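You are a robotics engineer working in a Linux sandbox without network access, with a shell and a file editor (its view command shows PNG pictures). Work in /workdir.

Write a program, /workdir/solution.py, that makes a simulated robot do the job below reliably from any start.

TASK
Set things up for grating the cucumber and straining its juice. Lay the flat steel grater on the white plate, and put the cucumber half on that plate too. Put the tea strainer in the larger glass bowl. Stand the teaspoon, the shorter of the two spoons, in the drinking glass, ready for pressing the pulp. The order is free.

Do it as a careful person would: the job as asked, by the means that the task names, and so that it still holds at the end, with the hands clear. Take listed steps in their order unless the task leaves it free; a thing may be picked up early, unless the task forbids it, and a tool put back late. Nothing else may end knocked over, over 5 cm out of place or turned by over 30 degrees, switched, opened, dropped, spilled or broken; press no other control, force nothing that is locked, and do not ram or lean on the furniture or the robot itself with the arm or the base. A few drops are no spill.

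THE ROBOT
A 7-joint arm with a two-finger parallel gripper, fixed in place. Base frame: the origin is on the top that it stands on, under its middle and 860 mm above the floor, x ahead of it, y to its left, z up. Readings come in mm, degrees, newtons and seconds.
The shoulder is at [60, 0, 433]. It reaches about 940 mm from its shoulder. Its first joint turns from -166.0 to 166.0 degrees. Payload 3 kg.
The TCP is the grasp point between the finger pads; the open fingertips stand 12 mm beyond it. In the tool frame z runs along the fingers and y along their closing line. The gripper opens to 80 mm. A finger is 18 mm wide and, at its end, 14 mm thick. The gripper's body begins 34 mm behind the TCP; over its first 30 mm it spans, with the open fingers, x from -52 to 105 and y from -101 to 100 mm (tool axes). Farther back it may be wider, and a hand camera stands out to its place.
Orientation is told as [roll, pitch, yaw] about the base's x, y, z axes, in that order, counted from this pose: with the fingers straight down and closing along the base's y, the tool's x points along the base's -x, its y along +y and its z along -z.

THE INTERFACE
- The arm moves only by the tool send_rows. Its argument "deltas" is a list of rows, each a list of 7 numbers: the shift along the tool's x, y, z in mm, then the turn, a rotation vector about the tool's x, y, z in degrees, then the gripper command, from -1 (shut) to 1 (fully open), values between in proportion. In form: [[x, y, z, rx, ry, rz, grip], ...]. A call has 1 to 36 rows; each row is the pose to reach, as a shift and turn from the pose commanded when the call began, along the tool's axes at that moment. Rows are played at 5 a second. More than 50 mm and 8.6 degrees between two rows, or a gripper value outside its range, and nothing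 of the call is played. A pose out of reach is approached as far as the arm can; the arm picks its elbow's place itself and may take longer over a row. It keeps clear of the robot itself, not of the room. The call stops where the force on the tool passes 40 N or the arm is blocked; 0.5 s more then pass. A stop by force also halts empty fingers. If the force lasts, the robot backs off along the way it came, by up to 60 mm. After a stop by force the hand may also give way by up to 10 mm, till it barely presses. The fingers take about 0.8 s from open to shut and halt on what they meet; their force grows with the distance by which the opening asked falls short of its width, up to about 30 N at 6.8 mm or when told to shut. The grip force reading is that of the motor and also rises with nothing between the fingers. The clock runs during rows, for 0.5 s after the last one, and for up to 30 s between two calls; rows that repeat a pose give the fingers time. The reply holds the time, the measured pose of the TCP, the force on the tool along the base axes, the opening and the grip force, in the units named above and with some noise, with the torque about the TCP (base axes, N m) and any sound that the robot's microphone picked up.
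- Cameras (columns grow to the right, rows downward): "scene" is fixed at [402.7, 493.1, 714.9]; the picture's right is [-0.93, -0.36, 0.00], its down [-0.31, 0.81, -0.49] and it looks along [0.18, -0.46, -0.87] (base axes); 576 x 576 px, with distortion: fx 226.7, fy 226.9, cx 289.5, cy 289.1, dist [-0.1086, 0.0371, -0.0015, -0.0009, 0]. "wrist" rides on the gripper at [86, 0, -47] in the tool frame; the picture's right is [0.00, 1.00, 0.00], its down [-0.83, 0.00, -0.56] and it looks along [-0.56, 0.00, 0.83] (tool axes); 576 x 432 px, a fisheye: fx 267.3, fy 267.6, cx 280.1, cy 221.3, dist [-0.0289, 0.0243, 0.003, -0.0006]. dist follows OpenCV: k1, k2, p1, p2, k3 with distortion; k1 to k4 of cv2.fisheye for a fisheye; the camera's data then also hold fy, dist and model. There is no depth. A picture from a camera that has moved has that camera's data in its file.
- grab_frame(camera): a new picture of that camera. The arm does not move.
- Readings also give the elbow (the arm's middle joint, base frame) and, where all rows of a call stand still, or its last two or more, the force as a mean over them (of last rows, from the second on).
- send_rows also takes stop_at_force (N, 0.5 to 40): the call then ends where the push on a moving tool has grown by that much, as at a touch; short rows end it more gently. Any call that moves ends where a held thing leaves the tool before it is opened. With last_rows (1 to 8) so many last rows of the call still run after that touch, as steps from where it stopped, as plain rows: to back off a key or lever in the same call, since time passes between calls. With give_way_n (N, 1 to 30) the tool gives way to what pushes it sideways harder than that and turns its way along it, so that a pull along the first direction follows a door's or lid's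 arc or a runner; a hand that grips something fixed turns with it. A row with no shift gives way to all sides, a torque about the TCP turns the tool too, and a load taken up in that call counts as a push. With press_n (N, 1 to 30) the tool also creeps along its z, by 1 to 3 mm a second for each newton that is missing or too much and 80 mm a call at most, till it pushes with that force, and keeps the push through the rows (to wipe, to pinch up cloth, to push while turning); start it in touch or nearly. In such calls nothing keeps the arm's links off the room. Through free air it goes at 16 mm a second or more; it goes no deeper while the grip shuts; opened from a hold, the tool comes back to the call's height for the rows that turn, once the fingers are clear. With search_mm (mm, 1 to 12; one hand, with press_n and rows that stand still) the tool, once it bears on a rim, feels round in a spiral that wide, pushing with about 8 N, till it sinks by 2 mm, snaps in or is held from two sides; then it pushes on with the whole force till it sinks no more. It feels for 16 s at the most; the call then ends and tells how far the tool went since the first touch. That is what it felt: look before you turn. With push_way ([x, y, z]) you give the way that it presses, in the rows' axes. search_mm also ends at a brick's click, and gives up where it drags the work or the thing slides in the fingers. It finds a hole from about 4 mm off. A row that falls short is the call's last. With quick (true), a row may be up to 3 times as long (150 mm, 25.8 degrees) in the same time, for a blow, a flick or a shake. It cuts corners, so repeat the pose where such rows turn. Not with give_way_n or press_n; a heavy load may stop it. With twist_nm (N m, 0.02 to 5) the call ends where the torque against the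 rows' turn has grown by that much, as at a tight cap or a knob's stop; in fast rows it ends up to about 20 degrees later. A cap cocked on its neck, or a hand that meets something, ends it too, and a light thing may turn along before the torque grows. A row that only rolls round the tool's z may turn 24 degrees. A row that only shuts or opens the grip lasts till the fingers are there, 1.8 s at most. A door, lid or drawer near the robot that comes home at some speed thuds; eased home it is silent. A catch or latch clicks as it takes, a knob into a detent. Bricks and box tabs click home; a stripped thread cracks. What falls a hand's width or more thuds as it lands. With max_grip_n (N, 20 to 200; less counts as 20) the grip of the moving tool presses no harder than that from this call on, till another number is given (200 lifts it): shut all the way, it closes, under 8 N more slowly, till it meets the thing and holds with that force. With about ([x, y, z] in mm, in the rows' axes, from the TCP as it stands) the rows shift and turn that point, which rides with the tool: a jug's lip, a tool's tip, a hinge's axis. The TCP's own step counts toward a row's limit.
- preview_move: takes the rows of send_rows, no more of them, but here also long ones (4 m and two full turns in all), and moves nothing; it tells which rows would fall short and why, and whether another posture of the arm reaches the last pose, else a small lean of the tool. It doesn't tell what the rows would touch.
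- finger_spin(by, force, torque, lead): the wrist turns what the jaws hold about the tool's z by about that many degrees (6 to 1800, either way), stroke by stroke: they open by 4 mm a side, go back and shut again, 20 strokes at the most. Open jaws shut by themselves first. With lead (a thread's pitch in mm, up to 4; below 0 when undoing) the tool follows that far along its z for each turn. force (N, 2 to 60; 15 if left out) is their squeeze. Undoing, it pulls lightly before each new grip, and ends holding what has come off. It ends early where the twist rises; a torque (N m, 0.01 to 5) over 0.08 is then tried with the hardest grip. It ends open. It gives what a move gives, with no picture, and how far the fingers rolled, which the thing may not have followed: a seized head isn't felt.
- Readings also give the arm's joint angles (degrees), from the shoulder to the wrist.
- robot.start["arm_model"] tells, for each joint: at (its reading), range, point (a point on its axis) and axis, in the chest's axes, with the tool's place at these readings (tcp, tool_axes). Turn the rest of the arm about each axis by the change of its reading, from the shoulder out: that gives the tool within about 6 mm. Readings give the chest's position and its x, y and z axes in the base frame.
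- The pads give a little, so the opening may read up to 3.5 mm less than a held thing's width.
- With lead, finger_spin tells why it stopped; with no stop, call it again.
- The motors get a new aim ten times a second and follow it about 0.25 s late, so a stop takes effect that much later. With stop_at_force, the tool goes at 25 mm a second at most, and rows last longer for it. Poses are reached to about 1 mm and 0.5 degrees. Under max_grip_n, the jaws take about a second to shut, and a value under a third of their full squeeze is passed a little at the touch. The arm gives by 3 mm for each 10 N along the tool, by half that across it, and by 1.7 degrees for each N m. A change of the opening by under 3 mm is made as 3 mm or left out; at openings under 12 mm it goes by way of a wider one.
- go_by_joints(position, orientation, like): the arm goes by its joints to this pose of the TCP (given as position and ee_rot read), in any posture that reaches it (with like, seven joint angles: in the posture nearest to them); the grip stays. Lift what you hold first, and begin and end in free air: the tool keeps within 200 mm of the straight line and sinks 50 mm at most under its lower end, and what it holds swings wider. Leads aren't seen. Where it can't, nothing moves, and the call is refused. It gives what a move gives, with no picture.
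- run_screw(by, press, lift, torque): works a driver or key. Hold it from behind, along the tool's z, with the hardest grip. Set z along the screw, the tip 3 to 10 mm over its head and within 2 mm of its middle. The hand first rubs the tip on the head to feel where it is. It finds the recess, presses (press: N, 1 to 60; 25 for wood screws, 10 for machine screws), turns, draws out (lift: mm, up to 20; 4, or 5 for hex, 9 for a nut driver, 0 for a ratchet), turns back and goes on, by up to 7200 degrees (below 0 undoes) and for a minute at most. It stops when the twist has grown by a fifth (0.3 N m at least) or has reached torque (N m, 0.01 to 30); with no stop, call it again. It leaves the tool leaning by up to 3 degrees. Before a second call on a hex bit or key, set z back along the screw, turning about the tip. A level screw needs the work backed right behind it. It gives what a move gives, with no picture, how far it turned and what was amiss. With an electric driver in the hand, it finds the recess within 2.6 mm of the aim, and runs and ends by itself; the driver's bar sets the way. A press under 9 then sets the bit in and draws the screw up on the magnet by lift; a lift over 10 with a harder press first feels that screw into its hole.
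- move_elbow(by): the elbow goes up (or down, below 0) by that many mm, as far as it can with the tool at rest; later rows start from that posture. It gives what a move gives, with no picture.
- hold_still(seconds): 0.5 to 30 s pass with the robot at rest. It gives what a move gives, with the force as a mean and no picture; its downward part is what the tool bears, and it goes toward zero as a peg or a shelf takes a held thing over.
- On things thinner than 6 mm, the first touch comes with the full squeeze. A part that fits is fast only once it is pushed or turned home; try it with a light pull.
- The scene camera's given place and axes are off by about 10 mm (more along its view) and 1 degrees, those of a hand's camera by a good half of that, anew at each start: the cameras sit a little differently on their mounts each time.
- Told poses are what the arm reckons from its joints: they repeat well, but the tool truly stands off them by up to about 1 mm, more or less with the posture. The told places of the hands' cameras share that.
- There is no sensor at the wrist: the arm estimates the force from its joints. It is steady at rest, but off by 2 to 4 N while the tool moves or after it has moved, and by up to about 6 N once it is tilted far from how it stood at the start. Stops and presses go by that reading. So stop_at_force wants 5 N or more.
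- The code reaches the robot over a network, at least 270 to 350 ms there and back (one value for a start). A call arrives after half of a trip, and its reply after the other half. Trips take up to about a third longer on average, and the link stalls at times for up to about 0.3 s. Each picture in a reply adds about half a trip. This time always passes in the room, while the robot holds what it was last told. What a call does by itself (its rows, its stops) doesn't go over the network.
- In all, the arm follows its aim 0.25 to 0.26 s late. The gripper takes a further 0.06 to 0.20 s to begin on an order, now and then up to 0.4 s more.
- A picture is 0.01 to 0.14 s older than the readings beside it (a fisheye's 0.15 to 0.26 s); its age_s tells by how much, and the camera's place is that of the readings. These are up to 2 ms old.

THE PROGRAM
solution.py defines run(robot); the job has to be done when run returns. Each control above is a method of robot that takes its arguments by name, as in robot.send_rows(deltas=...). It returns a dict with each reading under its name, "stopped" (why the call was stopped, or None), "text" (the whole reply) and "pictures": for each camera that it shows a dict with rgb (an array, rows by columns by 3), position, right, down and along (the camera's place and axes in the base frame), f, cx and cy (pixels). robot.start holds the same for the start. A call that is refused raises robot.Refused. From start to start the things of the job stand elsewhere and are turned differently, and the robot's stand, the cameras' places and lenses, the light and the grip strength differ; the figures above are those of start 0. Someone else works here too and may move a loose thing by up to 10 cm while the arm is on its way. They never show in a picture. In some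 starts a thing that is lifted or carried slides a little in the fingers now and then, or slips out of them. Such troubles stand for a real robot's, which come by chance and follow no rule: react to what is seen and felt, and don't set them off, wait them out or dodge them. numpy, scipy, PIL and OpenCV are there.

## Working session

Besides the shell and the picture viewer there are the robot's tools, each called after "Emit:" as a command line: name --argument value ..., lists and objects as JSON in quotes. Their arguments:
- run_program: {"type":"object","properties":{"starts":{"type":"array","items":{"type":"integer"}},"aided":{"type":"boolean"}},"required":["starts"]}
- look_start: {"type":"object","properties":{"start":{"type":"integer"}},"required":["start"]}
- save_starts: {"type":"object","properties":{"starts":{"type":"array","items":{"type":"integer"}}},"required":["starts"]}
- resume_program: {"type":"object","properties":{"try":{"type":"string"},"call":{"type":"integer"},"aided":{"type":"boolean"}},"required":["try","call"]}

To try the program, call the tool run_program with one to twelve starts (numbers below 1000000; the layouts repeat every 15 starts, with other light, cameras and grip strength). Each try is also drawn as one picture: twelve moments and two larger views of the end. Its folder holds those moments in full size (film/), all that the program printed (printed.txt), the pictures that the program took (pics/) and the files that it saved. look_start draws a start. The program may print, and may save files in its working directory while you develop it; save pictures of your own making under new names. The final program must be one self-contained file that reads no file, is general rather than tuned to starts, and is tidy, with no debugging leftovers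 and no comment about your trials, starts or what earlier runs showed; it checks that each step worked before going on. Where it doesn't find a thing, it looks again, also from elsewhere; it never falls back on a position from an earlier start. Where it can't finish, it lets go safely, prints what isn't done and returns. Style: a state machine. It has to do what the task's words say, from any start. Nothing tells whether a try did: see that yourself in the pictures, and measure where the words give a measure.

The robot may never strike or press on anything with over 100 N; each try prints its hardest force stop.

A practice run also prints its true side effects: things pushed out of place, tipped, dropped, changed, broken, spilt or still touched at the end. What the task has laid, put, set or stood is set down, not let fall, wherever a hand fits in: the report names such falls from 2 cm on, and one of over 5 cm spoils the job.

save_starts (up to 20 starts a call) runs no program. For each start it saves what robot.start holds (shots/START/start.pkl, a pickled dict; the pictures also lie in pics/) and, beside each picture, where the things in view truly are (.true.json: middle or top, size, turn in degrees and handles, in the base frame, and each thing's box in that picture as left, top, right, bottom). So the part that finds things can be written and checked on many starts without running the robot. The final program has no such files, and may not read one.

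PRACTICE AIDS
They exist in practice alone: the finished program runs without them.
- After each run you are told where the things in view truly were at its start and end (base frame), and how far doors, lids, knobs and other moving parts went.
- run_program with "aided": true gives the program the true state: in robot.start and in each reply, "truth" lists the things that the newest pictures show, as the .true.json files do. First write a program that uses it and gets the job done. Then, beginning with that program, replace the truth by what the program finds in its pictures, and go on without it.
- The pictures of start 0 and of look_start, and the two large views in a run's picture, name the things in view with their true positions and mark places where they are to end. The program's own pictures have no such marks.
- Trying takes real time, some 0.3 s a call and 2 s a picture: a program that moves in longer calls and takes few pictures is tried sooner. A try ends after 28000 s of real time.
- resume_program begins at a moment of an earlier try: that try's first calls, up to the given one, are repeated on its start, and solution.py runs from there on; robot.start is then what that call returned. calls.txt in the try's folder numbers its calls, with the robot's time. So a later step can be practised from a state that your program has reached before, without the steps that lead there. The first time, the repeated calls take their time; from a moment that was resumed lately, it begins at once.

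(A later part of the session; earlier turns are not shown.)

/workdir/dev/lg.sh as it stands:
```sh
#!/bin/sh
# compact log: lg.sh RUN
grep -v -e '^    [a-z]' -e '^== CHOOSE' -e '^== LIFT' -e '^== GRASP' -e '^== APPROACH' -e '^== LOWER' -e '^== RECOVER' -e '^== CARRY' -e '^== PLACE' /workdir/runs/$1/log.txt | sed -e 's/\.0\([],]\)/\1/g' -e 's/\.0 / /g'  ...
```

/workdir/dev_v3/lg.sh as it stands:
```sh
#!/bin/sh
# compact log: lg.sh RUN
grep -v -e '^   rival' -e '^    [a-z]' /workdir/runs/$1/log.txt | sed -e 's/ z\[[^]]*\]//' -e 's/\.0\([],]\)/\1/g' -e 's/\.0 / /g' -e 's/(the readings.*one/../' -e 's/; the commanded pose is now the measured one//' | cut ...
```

```bash
cd /workdir && for s in 32 33 34; do echo "---- $s"; dev/lg.sh 012_start$s | grep -e '!!' -e plan -e propped -e 'truth' -e placed -e ': ' -e shut; done
```

```text
---- 32
 plan 1.6 DELIVER [32,0,2] 66 0 a0 b0 cam- [-49,41,2,114,-4,25,-95]
 (truth: grater [447,-456,2] -> [493,-487,2] tilt 0 tcp [469,-428,96] )
 (truth: grater [493,-487,2] -> [499,-492,2] tilt 0 tcp [469,-428,49] )
GRASP: the grater has moved
 plan 2.4 DELIVER [65,0,2] 66 0 a0 b-0 cam- [-44,53,1,90,-1,37,-59]
 shut off [-0.1,0,-0.2] F [-0.8,0.5,1.7] w 63.9 gf 35.9
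 !! go_by_joints call 81 practice drop [480,-310,86] w 0.0
CARRY: the grater has slipped out
 propped grater score 0.37 (flat 0.17) [417,-333,12] y15 t16 true [413,-336,15] y14 t24 err 4.7 pic 36
 propped grater score 0.37 (flat 0.37) [416,-333,12] y15 t16 true [413,-336,15] y14 t24 err 4.7 pic 36
 plan 8.2 DELIVER [100,0,2] 66 0 a1 b-13 cam- [-37,37,3,123,0,23,-50]
 (truth: grater [413,-336,15] -> [413,-334,24] tilt 47 tcp [515,-306,14] )
 shut off [3.2,-2.9,10.5] F [-2.2,0.4,22.3] w 17.7 gf 35.7
GRASP: the fingers missed the grater
 (truth: grater [413,-334,24] -> [414,-327,17] tilt 29 tcp [518,-308,25] )
 (truth: grater [414,-327,17] -> [421,-323,20] tilt 19 tcp [518,-309,26] )
 propped grater score 0.43 (flat 0.15) [420,-321,19] y23 t16 true [421,-323,20] y21 t19 err 1.9 pic 43
 propped grater score 0.43 (flat 0.43) [420,-321,19] y23 t16 true [421,-323,20] y21 t19 err 1.9 pic 43
 plan 4 DELIVER [32,0,2] 66 0 a4 b-8 cam- [-42,32,2,129,5,25,-68]
 shut off [0.1,-0.2,0.6] F [1.1,0.4,1] w 63 gf 35.9
 !! send_rows call 141 stopped in row 4: force changed by as much as was aske [362,-232,25] w 62.8
 (truth: grater [328,-232,25] -> [328,-228,18] tilt 5 tcp [362,-232,25] )
 placed grater score 0.69 met True [330,-227,20] y1 t7 true [328,-228,19] y0 t5 err 1.7 pic 51
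 plan 1.2 DELIVER [8,0,21] 38 0 a-0 b0 cam+ [-65,27,3,142,-7,10,-69]
 shut off [-0.1,0.1,-0.2] F [-1.1,0,1] w 37.8 gf 17.2
 !! go_by_joints call 172 practice drop [370,-236,99] w 0.0
CARRY: the cucumber half has slipped out
 propped cucumber half score 0.85 (flat 0.69) [378,-230,37] y-140 t0 true [380,-228,34] y-143 t8 err 2.3 pic 64
 propped cucumber half score 0.85 (flat 0.85) [379,-230,36] y-140 t0 true [380,-228,34] y-143 t8 err 2.3 pic 64
 plan 1.6 DELIVER [8,0,21] 38 0 a-0 b0 cam+ [-37,19,0,155,1,6,-77]
 shut off [0,0,-0.2] F [-0.1,-0.1,0.5] w 38.5 gf 21.3
 placed grater score 0.72 met True [330,-227,20] y1 t6 true [328,-228,19] y0 t5 err 2.6 pic 72
 placed cucumber half score 0.93 met True [386,-142,28] y-130 t0 true [385,-141,25] y-127 t3 err 1.4 pic 72
 plan 7.4 PARK [44,0,36] 70 35 a-25 b-17 cam- [-93,13,2,163,19,34,4]
 shut off [0,-0.1,-0.1] F [1,-0.3,1.4] w 63.8 gf 17.8
 !! go_by_joints call 236 practice drop [336,-108,149] w 0.0
CARRY: the tea strainer has slipped out
 placed tea strainer score 0.06 met True [415,149,59] y170 t34 true [310,-22,24] y-76 t3 err 200.3 pic 82
 propped tea strainer score 0.55 (flat 0.52) [310,-22,25] y-76 t2 true [310,-22,24] y-76 t3 err 0.6 pic 85
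 plan 5.4 PARK [-10,0,22] 17 0 a-15 b-8 cam- [-52,20,33,168,-14,10,72]
 shut off [0,-0.1,-0.2] F [-0.1,-0.9,1.5] w 16.9 gf 36.0
 !! send_rows call 263 stopped in row 7: the held thing left the tool [315,-21,95] w 0.0
LIFT: the tea strainer has slipped out
 placed tea strainer score 0.08 met True [415,156,56] y-178 t34 true [293,-12,24] y-73 t3 err 207.7 pic 90
 propped tea strainer score 0.57 (flat 0.53) [293,-11,25] y-75 t153 true [293,-12,24] y-73 t3 err 0.7 pic 93
 plan 6 PARK [44,0,36] 70 50 a-10 b-11 cam- [-2,11,-7,168,19,16,-4]
 shut off [0.1,0,-0.1] F [0,1.1,0.1] w 66.1 gf 18.0
 placed tea strainer score 0.07 met True [416,147,55] y171 t30 true [504,5,24] y-14 t3 err 167.2 pic 100
 propped tea strainer score 0.78 (flat 0.73) [505,5,25] y-13 t3 true [504,5,24] y-14 t3 err 0.6 pic 103
 plan 1.2 DELIVER [-10,0,22] 17 0 a0 b0 cam- [-4,26,3,146,-8,8,21]
 shut off [-0.1,0,-0.2] F [-0.6,0.3,1.3] w 17.1 gf 36.4
 placed tea strainer score 0.78 met True [350,143,58] y19 t33 true [349,143,57] y20 t33 err 0.9 pic 111
 plan 3.9 DELIVER [-48,0,3] 7 0 a25 b0 cam+ [-46,55,-2,91,51,19,102]
 shut off [-0.2,0.1,-0.1] F [-0.9,1.2,0.9] w 7.9 gf 35.9
 !! go_by_joints call 363 practice drop [586,-351,145] w 0.0
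SIGHT: the teaspoon has slipped out
 placed teaspoon score 0.36 met True [573,-133,68] y-88 t57 true [629,-377,8] y37 t176 err 250.1 pic 121
 propped teaspoon score 0.56 (flat 0.56) [627,-376,9] y38 t176 true [629,-377,8] y37 t176 err 2 pic 124
 plan 1.9 DELIVER [-48,0,3] 7 0 a161 b0 cam+ [-41,49,1,98,26,33,80]
 shut off [0,0,-0.1] F [0.1,0.6,2.8] w 8.2 gf 36.2
 (truth: teaspoon [571,-137,76] -> [567,-136,66] tilt 133 tcp [557,-130,120] )
 placed teaspoon score 0.95 met True [565,-133,65] y-31 t128 true [567,-136,66] y-30 t133 err 3.4 pic 133
 placed grater score 0.71 met True [330,-227,20] y1 t7 true [328,-228,19] y0 t5 err 2.6 pic 135
 placed cucumber half score 0.92 met True [386,-142,27] y-129 t0 true [385,-141,25] y-127 t3 err 0.8 pic 135
 placed tea strainer score 0.80 met True [349,143,58] y19 t33 true [349,143,57] y20 t33 err 0 pic 137
Done: lay the grater on the plate
Done: put the cucumber half on the plate
Done: put the tea strainer in the larger bowl
Done: stand the teaspoon in the glass
---- 33
 plan 2.3 DELIVER [32,0,2] 66 0 a-15 b-0 cam- [-10,60,3,81,-3,24,-182]
 shut off [-0.2,0.2,-0.2] F [0.1,0.7,1.7] w 64.4 gf 20.3
 !! go_by_joints call 60 practice drop [694,68,112] w 0.0
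CARRY: the grater has slipped out
 propped grater score 0.71 (flat 0.37) [727,81,12] y-150 t7 true [730,82,10] y-150 t7 err 3 pic 29
 plan 2.2 DELIVER [65,0,2] 66 0 a3 b4 cam+ [3,43,2,109,3,29,-29]
 (truth: grater [730,82,10] -> [746,-15,2] tilt 0 tcp [668,44,98] )
GRASP: the grater has moved
 propped grater score 0.79 (flat 0.77) [742,-16,4] y-160 t3 true [746,-15,2] y-161 t0 err 3.8 pic 36
 propped grater score 0.81 (flat 0.80) [743,-16,3] y-161 t2 true [746,-15,2] y-161 t0 err 3.1 pic 39
 plan 2.2 DELIVER [32,0,2] 66 0 a-0 b0 cam+ [-4,48,2,100,-2,32,-20]
 shut off [-0.1,0.1,-0.2] F [-0.9,1,1] w 64.4 gf 20.2
 placed grater score 0.67 met True [542,241,20] y-135 t7 true [545,242,18] y-135 t5 err 2.9 pic 47
 plan 1.2 DELIVER [8,0,21] 38 0 a-0 b0 cam+ [-10,31,3,134,-7,15,-48]
 shut off [-0.1,0,-0.4] F [0.1,0.5,0] w 37.8 gf 19.3
 !! go_by_joints call 152 practice drop [544,69,102] w 0.0
CARRY: the cucumber half has slipped out
 propped cucumber half score 0.96 (flat 0.93) [545,73,24] y-99 t0 true [545,75,19] y-100 t3 err 2 pic 60
 plan 1.1 DELIVER [8,0,21] 38 0 a0 b0 cam- [15,30,-5,136,11,14,98]
 shut off [0.1,0,-0.1] F [-0.7,1.8,1.3] w 38.2 gf 20.1
 placed grater score 0.68 met True [542,241,21] y-135 t6 true [545,242,18] y-135 t5 err 2.8 pic 68
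 placed cucumber half score 0.98 met True [448,267,25] y-41 t0 true [449,267,25] y-39 t3 err 1.4 pic 68
 plan 2.8 DELIVER [-10,0,22] 17 0 a0 b-4 cam- [5,19,-7,167,8,-2,41]
 shut off [0,-0.1,-0.1] F [-2.1,1.1,1.1] w 17.6 gf 20.0
 !! send_rows call 221 practice drop [219,404,121] w 0.0
LOWER: the tea strainer has slipped out
 placed tea strainer score 0.77 met True [225,422,58] y68 t33 true [225,423,56] y70 t32 err 1.2 pic 80
 plan 0.2 RESEAT [-10,0,22] 17 0 a33 b0 cam- [74,19,-5,147,-8,15,9]
 shut off [0,-0.1,-0.2] F [0.4,0.6,1.1] w 17.6 gf 20.0
 placed tea strainer score 0.78 met True [225,421,58] y65 t34 true [226,422,56] y66 t32 err 1.1 pic 85
 plan 2.5 DELIVER [-48,0,3] 7 0 a15 b0 cam+ [0,49,2,96,21,39,65]
 shut off [-0.1,0,-0.2] F [-1.4,-0.5,-0.2] w 8.2 gf 19.8
 !! go_by_joints call 272 practice drop [703,216,160] w 0.0
SIGHT: the teaspoon has slipped out
 placed teaspoon score 0.34 met True [695,399,67] y-58 t57 true [681,252,7] y111 t0 err 147.9 pic 95
 propped teaspoon score 0.60 (flat 0.60) [680,252,7] y111 t0 true [681,252,7] y111 t0 err 1.2 pic 98
 plan 2.9 DELIVER [-48,0,3] 7 0 a25 b0 cam+ [10,53,2,89,32,48,56]
 shut off [-0.1,-0.1,-0.1] F [-1.4,0.8,0.5] w 8.2 gf 19.9
 (truth: teaspoon [713,403,72] -> [714,402,67] tilt 55 tcp [728,411,118] )
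 placed teaspoon score 0.91 met True [713,400,67] y-148 t136 true [714,402,67] y-153 t55 err 2.4 pic 106
 placed grater score 0.64 met True [542,240,19] y-135 t7 true [545,242,18] y-135 t5 err 3.2 pic 108
 placed cucumber half score 0.99 met True [449,267,29] y-39 t0 true [449,267,25] y-39 t3 err 0.5 pic 108
 placed tea strainer score 0.77 met True [226,421,58] y66 t32 true [226,422,56] y66 t32 err 1.1 pic 110
Done: lay the grater on the plate
Done: put the cucumber half on the plate
Done: put the tea strainer in the larger bowl
Done: stand the teaspoon in the glass
---- 34
 plan 1.8 DELIVER [32,0,2] 66 0 a0 b0 cam- [-44,59,-2,78,2,43,-41]
 shut off [0,0.1,0] F [-0.9,1.7,1] w 64.3 gf 26.7
 !! go_by_joints call 59 practice drop [574,-368,87] w 0.0
CARRY: the grater has slipped out
 propped grater score 0.77 (flat 0.74) [543,-385,3] y-1 t2 true [543,-387,2] y-1 t0 err 1.9 pic 28
 plan 1.7 DELIVER [32,0,2] 66 0 a0 b0 cam- [-38,47,1,102,-2,31,-35]
 shut off [0.1,0.1,-0.2] F [-1.8,-0.6,0.1] w 64.3 gf 26.7
 placed grater score 0.68 met True [420,-135,19] y16 t6 true [419,-136,18] y15 t5 err 1.2 pic 36
 plan 1.2 DELIVER [8,0,21] 38 0 a0 b0 cam- [-64,22,0,158,-4,0,-125]
 shut off [0,0,-0.2] F [-0.8,1.8,0.2] w 38.2 gf 15.4
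 !! go_by_joints call 123 practice drop [441,-35,98] w 0.0
CARRY: the cucumber half has slipped out
 propped cucumber half score 0.96 (flat 0.85) [442,-46,31] y100 t0 true [444,-47,25] y100 t6 err 2.4 pic 49
 propped cucumber half score 0.96 (flat 0.85) [442,-46,31] y99 t0 true [444,-47,25] y100 t6 err 2.5 pic 49
 plan 1.1 DELIVER [8,0,21] 38 0 a0 b0 cam- [-6,23,0,155,-1,3,-107]
 shut off [0,0,-0.2] F [-0.4,-0.2,-0.9] w 38.2 gf 16.1
 (truth: cucumber half [443,-47,32] -> [442,-47,25] tilt 6 tcp [440,-37,27] )
 placed grater score 0.72 met True [420,-135,18] y16 t7 true [419,-136,18] y15 t5 err 1 pic 57
 placed cucumber half score 0.92 met True [442,-46,21] y99 t0 true [442,-47,25] y100 t6 err 1.1 pic 57
 plan 3.9 DELIVER [-10,0,22] 17 0 a0 b4 cam- [-57,23,9,154,2,5,-20]
 shut off [0,0.1,-0.1] F [-0.9,0.8,0.4] w 17.2 gf 26.8
 !! go_by_joints call 186 the held thing left the tool [402,-207,118] w 0.0
SIGHT: the tea strainer has slipped out
 placed tea strainer score 0.09 met True [557,216,62] y177 t30 true [345,-166,30] y-79 t9 err 436.3 pic 67
 propped tea strainer score 0.42 (flat 0.23) [344,-167,32] y-79 t10 true [345,-166,30] y-79 t9 err 1.1 pic 70
 propped tea strainer score 0.51 (flat 0.27) [344,-167,33] y-79 t11 true [345,-166,30] y-79 t9 err 1.4 pic 73
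 plan 5.6 PARK [44,0,36] 70 35 a8 b3 cam- [-47,18,9,159,-2,4,7]
 shut off [-0.1,0,-0.2] F [-1.1,-0.9,-0.5] w 63.1 gf 16.5
 !! go_by_joints call 221 practice drop [509,-394,112] w 0.0
CARRY: the tea strainer has slipped out
 placed tea strainer score 0.10 met True [525,254,55] y-104 t33 true [496,-349,24] y-76 t3 err 604 pic 79
 propped tea strainer score 0.84 (flat 0.77) [496,-349,26] y-76 t4 true [496,-349,24] y-76 t3 err 0.4 pic 82
 plan 2.3 DELIVER [-10,0,22] 17 0 a15 b-0 cam- [-12,37,-20,132,10,3,40]
 shut off [-0.1,0,-0.2] F [-1.9,0.4,-0.7] w 17.2 gf 26.7
 !! send_rows call 257 stopped in row 6: force changed by as much as was aske [485,179,62] w 17.2
 placed tea strainer score 0.70 met True [490,185,58] y49 t34 true [491,186,58] y50 t34 err 0.9 pic 90
 plan 2.8 DELIVER [-38,0,4] 7 0 a25 b0 cam+ [-32,56,-1,81,17,65,26]
 shut off [0,-0.1,-0.2] F [-0.4,-0.1,-0.4] w 7.2 gf 26.9
 !! send_rows call 287 stopped in row 7: the held thing left the tool [621,-311,86] w 0.0
LIFT: the teaspoon has slipped out
 placed teaspoon score 0.45 met True [863,-208,65] y-30 t57 true [610,-284,7] y111 t0 err 264.4 pic 99
 propped teaspoon score 0.49 (flat 0.47) [610,-283,5] y110 t2 true [610,-284,7] y111 t0 err 1.2 pic 102
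 plan 2.8 DELIVER [-38,0,4] 7 0 a25 b-0 cam+ [-37,59,4,74,12,68,29]
 shut off [0,0,-0.2] F [0.5,-0.8,0.1] w 7.2 gf 27.0
 !! go_by_joints call 317 practice drop [717,-263,128] w 0.0
SIGHT: the teaspoon has slipped out
 placed teaspoon score 0.34 met True [858,-220,69] y36 t54 true [714,-281,7] y-90 t0 err 156 pic 108
 propped teaspoon score 0.74 (flat 0.72) [714,-280,6] y-89 t1 true [714,-281,7] y-90 t0 err 1.4 pic 111
 plan 3.5 DELIVER [-38,0,4] 7 0 a25 b0 cam+ [-10,53,-7,92,-35,34,-75]
 shut off [-0.1,0.1,-0.2] F [-1.8,2,1.7] w 7.3 gf 27.0
 (truth: teaspoon [884,-215,75] -> [880,-215,67] tilt 53 tcp [893,-215,113] )
 placed teaspoon score 0.88 met True [877,-215,70] y179 t136 true [880,-215,67] y178 t53 err 3.4 pic 120
 placed grater score 0.66 met True [420,-135,18] y15 t5 true [419,-136,18] y15 t5 err 0.9 pic 122
 placed cucumber half score 0.92 met True [442,-46,21] y97 t0 true [442,-47,25] y100 t6 err 1.1 pic 122
 placed tea strainer score 0.71 met True [491,185,60] y49 t34 true [491,186,58] y50 t34 err 1 pic 124
Done: lay the grater on the plate
Done: put the cucumber half on the plate
Done: put the tea strainer in the larger bowl
Done: stand the teaspoon in the glass
```

```bash
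cd /workdir && dev/lg.sh 012_start31 | grep -v -e 'hold w' -e '^ down' -e 'track' | sed -n 1,140p | cut -c1-135
```

```text
== ORIENT  call 0 t 0
 table [495,290,0] 0 1.59
== SURVEY  call 10 t 18
== LOCATE grater call 37 t 60
 find plate score 0.94 [418,327,0] true [419,326,11] err 1.5 pic 18 views 2
 find grater score 0.72 [861,36,2] y162 t0 true [863,36,2] y163 t0 err 2.2 pic 20 views 2
 plan 2.7 DELIVER [32,0,2] 66 0 a-15 b-0 cam- [5,60,-1,79,-11,27,-149]
 (truth: grater [863,36,2] -> [793,-31,2] tilt 0 tcp [820,50,97] )
GRASP: the grater has moved
== LOCATE grater call 53 t 117
 find plate score 0.92 [417,327,0] true [419,326,11] err 2.7 pic 24 views 2
 find grater score 0.82 [792,-30,2] y165 t0 true [793,-31,2] y166 t0 err 1.3 pic 26 views 2
 find grater score 0.80 [792,-31,2] y165 t0 true [793,-31,2] y166 t0 err 0.7 pic 28 views 2
 plan 2.5 DELIVER [65,0,2] 66 0 a0 b0 cam- [-4,50,3,95,-3,35,-164]
 !! send_rows call 74 stopped in row 7: force changed by as much as was aske [729,-14,12] w 80.0
 shut off [-0.9,0.3,-0.1] F [0,0.7,0.7] w 63.8 gf 34.8
 placing 0.3 DELIVER [431,375,18] y-135 t4  tool tilt 4
 !! go_by_joints call 80 practice drop [668,86,164] w 0.0
CARRY: the grater has slipped out
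== LOCATE grater call 82 t 173
 find plate score 0.92 [417,328,0] true [419,326,11] err 3 pic 34 views 2
 propped grater score 0.82 (flat 0.80) [741,125,4] y164 t2 true [741,125,2] y164 t0 err 0.5 pic 37
 find grater score 0.80 [741,125,2] y164 t0 true [741,125,2] y164 t0 err 0.4 pic 37 views 3
 propped grater score 0.80 (flat 0.79) [740,125,3] y164 t2 true [741,125,2] y164 t0 err 1.2 pic 40
 find grater score 0.79 [740,124,2] y164 t0 true [741,125,2] y164 t0 err 1.1 pic 40 views 3
 plan 2.6 DELIVER [65,0,2] 66 0 a0 b0 cam- [11,46,2,105,-3,30,-149]
 !! send_rows call 109 stopped in row 7: force changed by as much as was aske [676,143,13] w 80.0
 shut off [-0.3,-1,-0.4] F [-0.2,0.8,2.1] w 63.8 gf 34.4
 placing 0.2 DELIVER [443,371,18] y-150 t4  tool tilt 4
== CHECK grater call 123 t 265
 find plate score 0.90 [417,327,0] true [419,326,11] err 2.3 pic 48 views 2
 placed grater score 0.70 met True [444,371,21] y-149 t6 true [447,371,19] y-149 t5 err 2.6 pic 48
== LOCATE cucumber half call 128 t 271
 find plate score 0.89 [416,327,0] true [419,326,11] err 3.5 pic 50 views 2
 find cucumber half score 0.95 [503,126,19] y-80 t0 true [501,125,19] y-79 t3 err 2.3 pic 52 views 2
 plan 1 DELIVER [8,0,21] 38 0 a-0 b0 cam+ [11,28,3,142,-6,11,-81]
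 shut off [0,-0.1,-0.1] F [-0.9,-0.3,1.5] w 37.7 gf 20.0
 placing 0.8 DELIVER [446,275,26] y-60 t0  tool tilt 0
 !! send_rows call 154 practice drop [451,265,74] w 0.0
LOWER: the cucumber half has slipped out
== LOCATE cucumber half call 157 t 325
 find plate score 0.87 [417,328,0] true [419,326,11] err 2.8 pic 59 views 2
 propped cucumber half score 0.95 (flat 0.79) [448,273,29] y-60 t0 true [447,272,25] y-59 t8 err 1.2 pic 62
 find cucumber half score 0.95 [448,273,29] y-60 t0 true [447,272,25] y-59 t8 err 1.2 pic 62 views 3
 plan 1.1 DELIVER [8,0,21] 38 0 a-0 b0 cam+ [39,27,-3,140,7,14,-91]
 shut off [0,-0.1,0.1] F [-0.4,1,-0.4] w 38.3 gf 20.5
 placing 0.8 DELIVER [447,276,26] y-60 t0  tool tilt 0
== CHECK cucumber half call 189 t 384
 find plate score 0.87 [416,328,0] true [419,326,11] err 3 pic 70 views 2
 placed grater score 0.70 met True [446,371,19] y-149 t6 true [447,371,19] y-149 t5 err 1.3 pic 70
 placed cucumber half score 0.97 met True [450,275,31] y-61 t0 true [447,275,25] y-58 t5 err 2.5 pic 70
== LOCATE tea strainer call 194 t 391
 find large bowl score 0.61 [193,463,0] true [193,463,35] err 0.5 pic 72 views 2
 find tea strainer score 0.78 [413,-62,24] y1 t0 true [412,-62,24] y1 t0 err 1 pic 74 views 2
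 plan 1.4 DELIVER [-10,0,22] 17 0 a0 b-0 cam- [-10,21,0,161,0,-2,-11]
 shut off [0,0,-0.2] F [-0.5,0.7,-0.3] w 17.1 gf 34.9
 placing 1.1 DELIVER [186,424,57] y80 t33  tool tilt 33
== SIGHT tea strainer call 218 t 434
 cluttered
 !! go_by_joints call 220 practice drop [80,421,170] w 0.0
SIGHT: the tea strainer has slipped out
== LOCATE tea strainer call 222 t 452
 find large bowl score 0.50 [194,464,0] true [193,463,35] err 1.2 pic 80 views 2
 placed tea strainer score 0.10 met True [153,454,57] y15 t30 true [85,418,24] y130 t6 err 77.2 pic 80
 propped tea strainer score 0.57 (flat 0.54) [86,418,25] y126 t150 true [85,418,24] y130 t6 err 1 pic 83
 find tea strainer score 0.54 [86,418,24] y129 t0 true [85,418,24] y130 t6 err 0.6 pic 83 views 3
 plan 7 PARK [63,27,40] 2 -35 a-2 b-3 cam- [96,24,-2,144,-14,13,14]
 shut off [0,-0.1,-0.3] F [-0.8,0.6,0.1] w 2.3 gf 34.9
 placing 3.4 PARK [595,10,24] y30 t0  tool tilt 4
 cluttered
 (truth: tea strainer [594,10,28] -> [591,8,24] tilt 3 tcp [636,65,41] )
== LOCATE tea strainer call 254 t 528
 find large bowl score 0.61 [193,463,0] true [193,463,35] err 0.5 pic 90 views 2
 placed tea strainer score 0.11 met True [177,497,55] y-66 t33 true [592,8,24] y33 t3 err 641.4 pic 90
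 propped tea strainer score 0.80 (flat 0.74) [593,9,25] y32 t3 true [592,8,24] y33 t3 err 1.1 pic 93
 find tea strainer score 0.74 [593,9,24] y32 t0 true [592,8,24] y33 t3 err 1.1 pic 93 views 3
 plan 1.4 DELIVER [-10,0,22] 17 0 a0 b0 cam- [-1,33,2,129,-3,18,-29]
 shut off [0,0,-0.2] F [-1.4,-0.3,0.8] w 17.1 gf 34.8
 placing 1.1 DELIVER [186,424,57] y80 t33  tool tilt 33
== SIGHT tea strainer call 281 t 593
 cluttered
 (truth: cucumber half [447,275,25] -> [404,269,26] tilt 103 tcp [584,4,107] )
 (truth: large bowl [193,463,35] -> [125,525,35] tilt 0 tcp [399,333,140] )
 find large bowl score 0.31 [124,521,0] true [125,525,35] err 3.6 pic 98 views 1
 find large bowl score 0.39 [126,524,0] true [125,525,35] err 1.2 pic 99 views 1
 placing 1.2 DELIVER [105,489,57] y60 t33  tool tilt 33
 (truth: large bowl [125,525,35] -> [131,533,35] tilt 0 tcp [73,425,181] )
 !! send_rows call 293 stopped in row 5: force changed by as much as was aske [101,480,117] w 17.4
LOWER: the tea strainer did not get down
== SIGHT tea strainer call 295 t 623
 find large bowl score 0.56 [133,534,0] true [132,534,35] err 0.7 pic 101 views 1
 placing 1 DELIVER [147,496,57] y110 t33  tool tilt 33
 (truth: large bowl [132,534,35] -> [130,540,35] tilt 0 tcp [172,396,156] )
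 (truth: large bowl [130,540,35] -> [127,547,35] tilt 0 tcp [150,487,156] )
 !! send_rows call 303 stopped in row 5: force changed by as much as was aske [150,487,121] w 17.4
LOWER: the tea strainer did not get down
== SIGHT tea strainer call 305 t 638
 find large bowl score 0.20 [128,551,0] true [127,547,35] err 3.9 pic 103 views 1
 placing 1.1 DELIVER [95,520,57] y20 t33  tool tilt 33
 (truth: large bowl [127,547,35] -> [113,569,35] tilt 0 tcp [209,412,142] )
 (truth: large bowl [113,569,35] -> [89,614,35] tilt 0 tcp [178,472,143] )
 !! send_rows call 315 stopped in row 5: force changed by as much as was aske [85,517,121] w 17.4
LOWER: the tea strainer did not get down
== SIGHT tea strainer call 317 t 658
 find large bowl score 0.26 [86,602,0] true [89,614,35] err 12 pic 105 views 1
 find large bowl score 0.39 [89,614,0] true [89,614,35] err 0.3 pic 106 views 1
CARRY: no way to set the tea strainer down
 placing 0.8 PARK [595,10,24] y0 t0  tool tilt 0
 cluttered
 (truth: grater [447,371,19] -> [488,274,21] tilt 7 tcp [411,426,143] )
 (truth: cucumber half [402,268,25] -> [392,262,25] tilt 126 tcp [411,426,143] )
== LOCATE tea strainer call 328 t 685
 find large bowl score 0.40 [90,613,0] true [89,614,35] err 0.9 pic 109 views 2
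 placed tea strainer score 0.24 met True [40,615,54] y-3 t35 true [607,8,24] y0 t3 err 830.2 pic 109
 propped tea strainer score 0.84 (flat 0.82) [608,8,25] y-0 t2 true [607,8,24] y0 t3 err 1.5 pic 112
 find tea strainer score 0.82 [608,8,24] y0 t0 true [607,8,24] y0 t3 err 1.1 pic 112 views 3
 plan 11.4 DELIVER [-10,0,22] 17 0 a15 b0 cam- [2,34,0,137,0,-6,1]
 shut off [-0.1,0,-0.3] F [-1.5,0.8,1.7] w 17.1 gf 35.1
 placing 10.9 DELIVER [104,631,90] y-130 t74  tool tilt 59
== SIGHT tea strainer call 356 t 751
 cluttered
 find large bowl score 0.31 [89,615,0] true [89,614,35] err 0.9 pic 117 views 1
 placing 0.9 DELIVER [58,589,57] y40 t33  tool tilt 10
== CHECK tea strainer call 367 t 778
 find large bowl score 0.40 [90,614,0] true [89,614,35] err 1.1 pic 120 views 2
 placed tea strainer score 0.67 met True [62,584,59] y39 t34 true [61,584,58] y40 t34 err 1 pic 120
== LOCATE teaspoon call 374 t 789
 find drinking glass score 0.87 [616,393,0] true [616,393,46] err 0.2 pic 122 views 2
 find teaspoon score 0.59 [735,237,7] y108 t0 true [734,236,7] y108 t0 err 1 pic 124 views 2
 plan 3 DELIVER [-48,0,3] 7 0 a25 b-0 cam+ [8,60,2,75,30,53,61]
 !! send_rows call 393 stopped in row 7: force changed by as much as was aske [750,190,15] w 24.4
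 shut off [0.1,0.2,-0.2] F [-0.4,0,1.1] w 8.1 gf 34.9
 placing 0.8 DELIVER [627,400,72] y-150 t61  tool tilt 36
== SIGHT teaspoon call 398 t 840
 !! go_by_joints call 400 practice drop [693,442,164] w 0.0
SIGHT: the teaspoon has slipped out
== LOCATE teaspoon call 402 t 851
 find drinking glass score 0.89 [616,394,0] true [616,393,46] err 1.4 pic 130 views 2
 placed teaspoon score 0.36 met True [606,394,69] y-4 t54 true [674,482,7] y160 t18 err 111.6 pic 130
 propped teaspoon score 0.41 (flat 0.41) [675,482,6] y159 t2 true [674,482,7] y160 t18 err 1 pic 133
```

```bash
cd /workdir; ls dev; wc -l dev/s*.py solution.py; ls runs | tail -20
```

```text
base.py
build.sh
collect.py
ctl.py
dev_tail.py
gt.npy
gt.py
kin.py
lay.py
lg.sh
lib0.py
mont.py
mt.pkl
mt2.pkl
ov.py
pad.py
pad2.py
ped.py
probe1.py
probe2.py
probe3.py
rec.py
room.py
room2.py
s1_arm.py
s2_space.py
s3_sight.py
s4_things.py
s5_models.py
s6_plan.py
s7_run.py
shape.py
shape2.py
sol.py
sub.py
t1.py
t10.py
t11.py
t12.py
t13.py
t14.py
t15.py
t16.py
t17.py
t18.py
t19.py
t2.py
t20.py
t3.py
t4.py
t5.py
t6.py
t7.py
t8.py
t9.py
v1.py
v2.py
v3.py
v4.py
   204 dev/s1_arm.py
   274 dev/s2_space.py
   162 dev/s3_sight.py
   174 dev/s4_things.py
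   296 dev/s5_models.py
   118 dev/s6_plan.py
   501 dev/s7_run.py
    12 dev/shape.py
    27 dev/shape2.py
  1730 dev/sol.py
     6 dev/sub.py
  1807 solution.py
  5311 total
010_start10
010_start12
010_start2
010_start3
010_start4
010_start5
010_start6
010_start7
010_start8
010_start9
011_start16
011_start17
011_start18
011_start20
011_start23
012_start30
012_start31
012_start32
012_start33
012_start34
```

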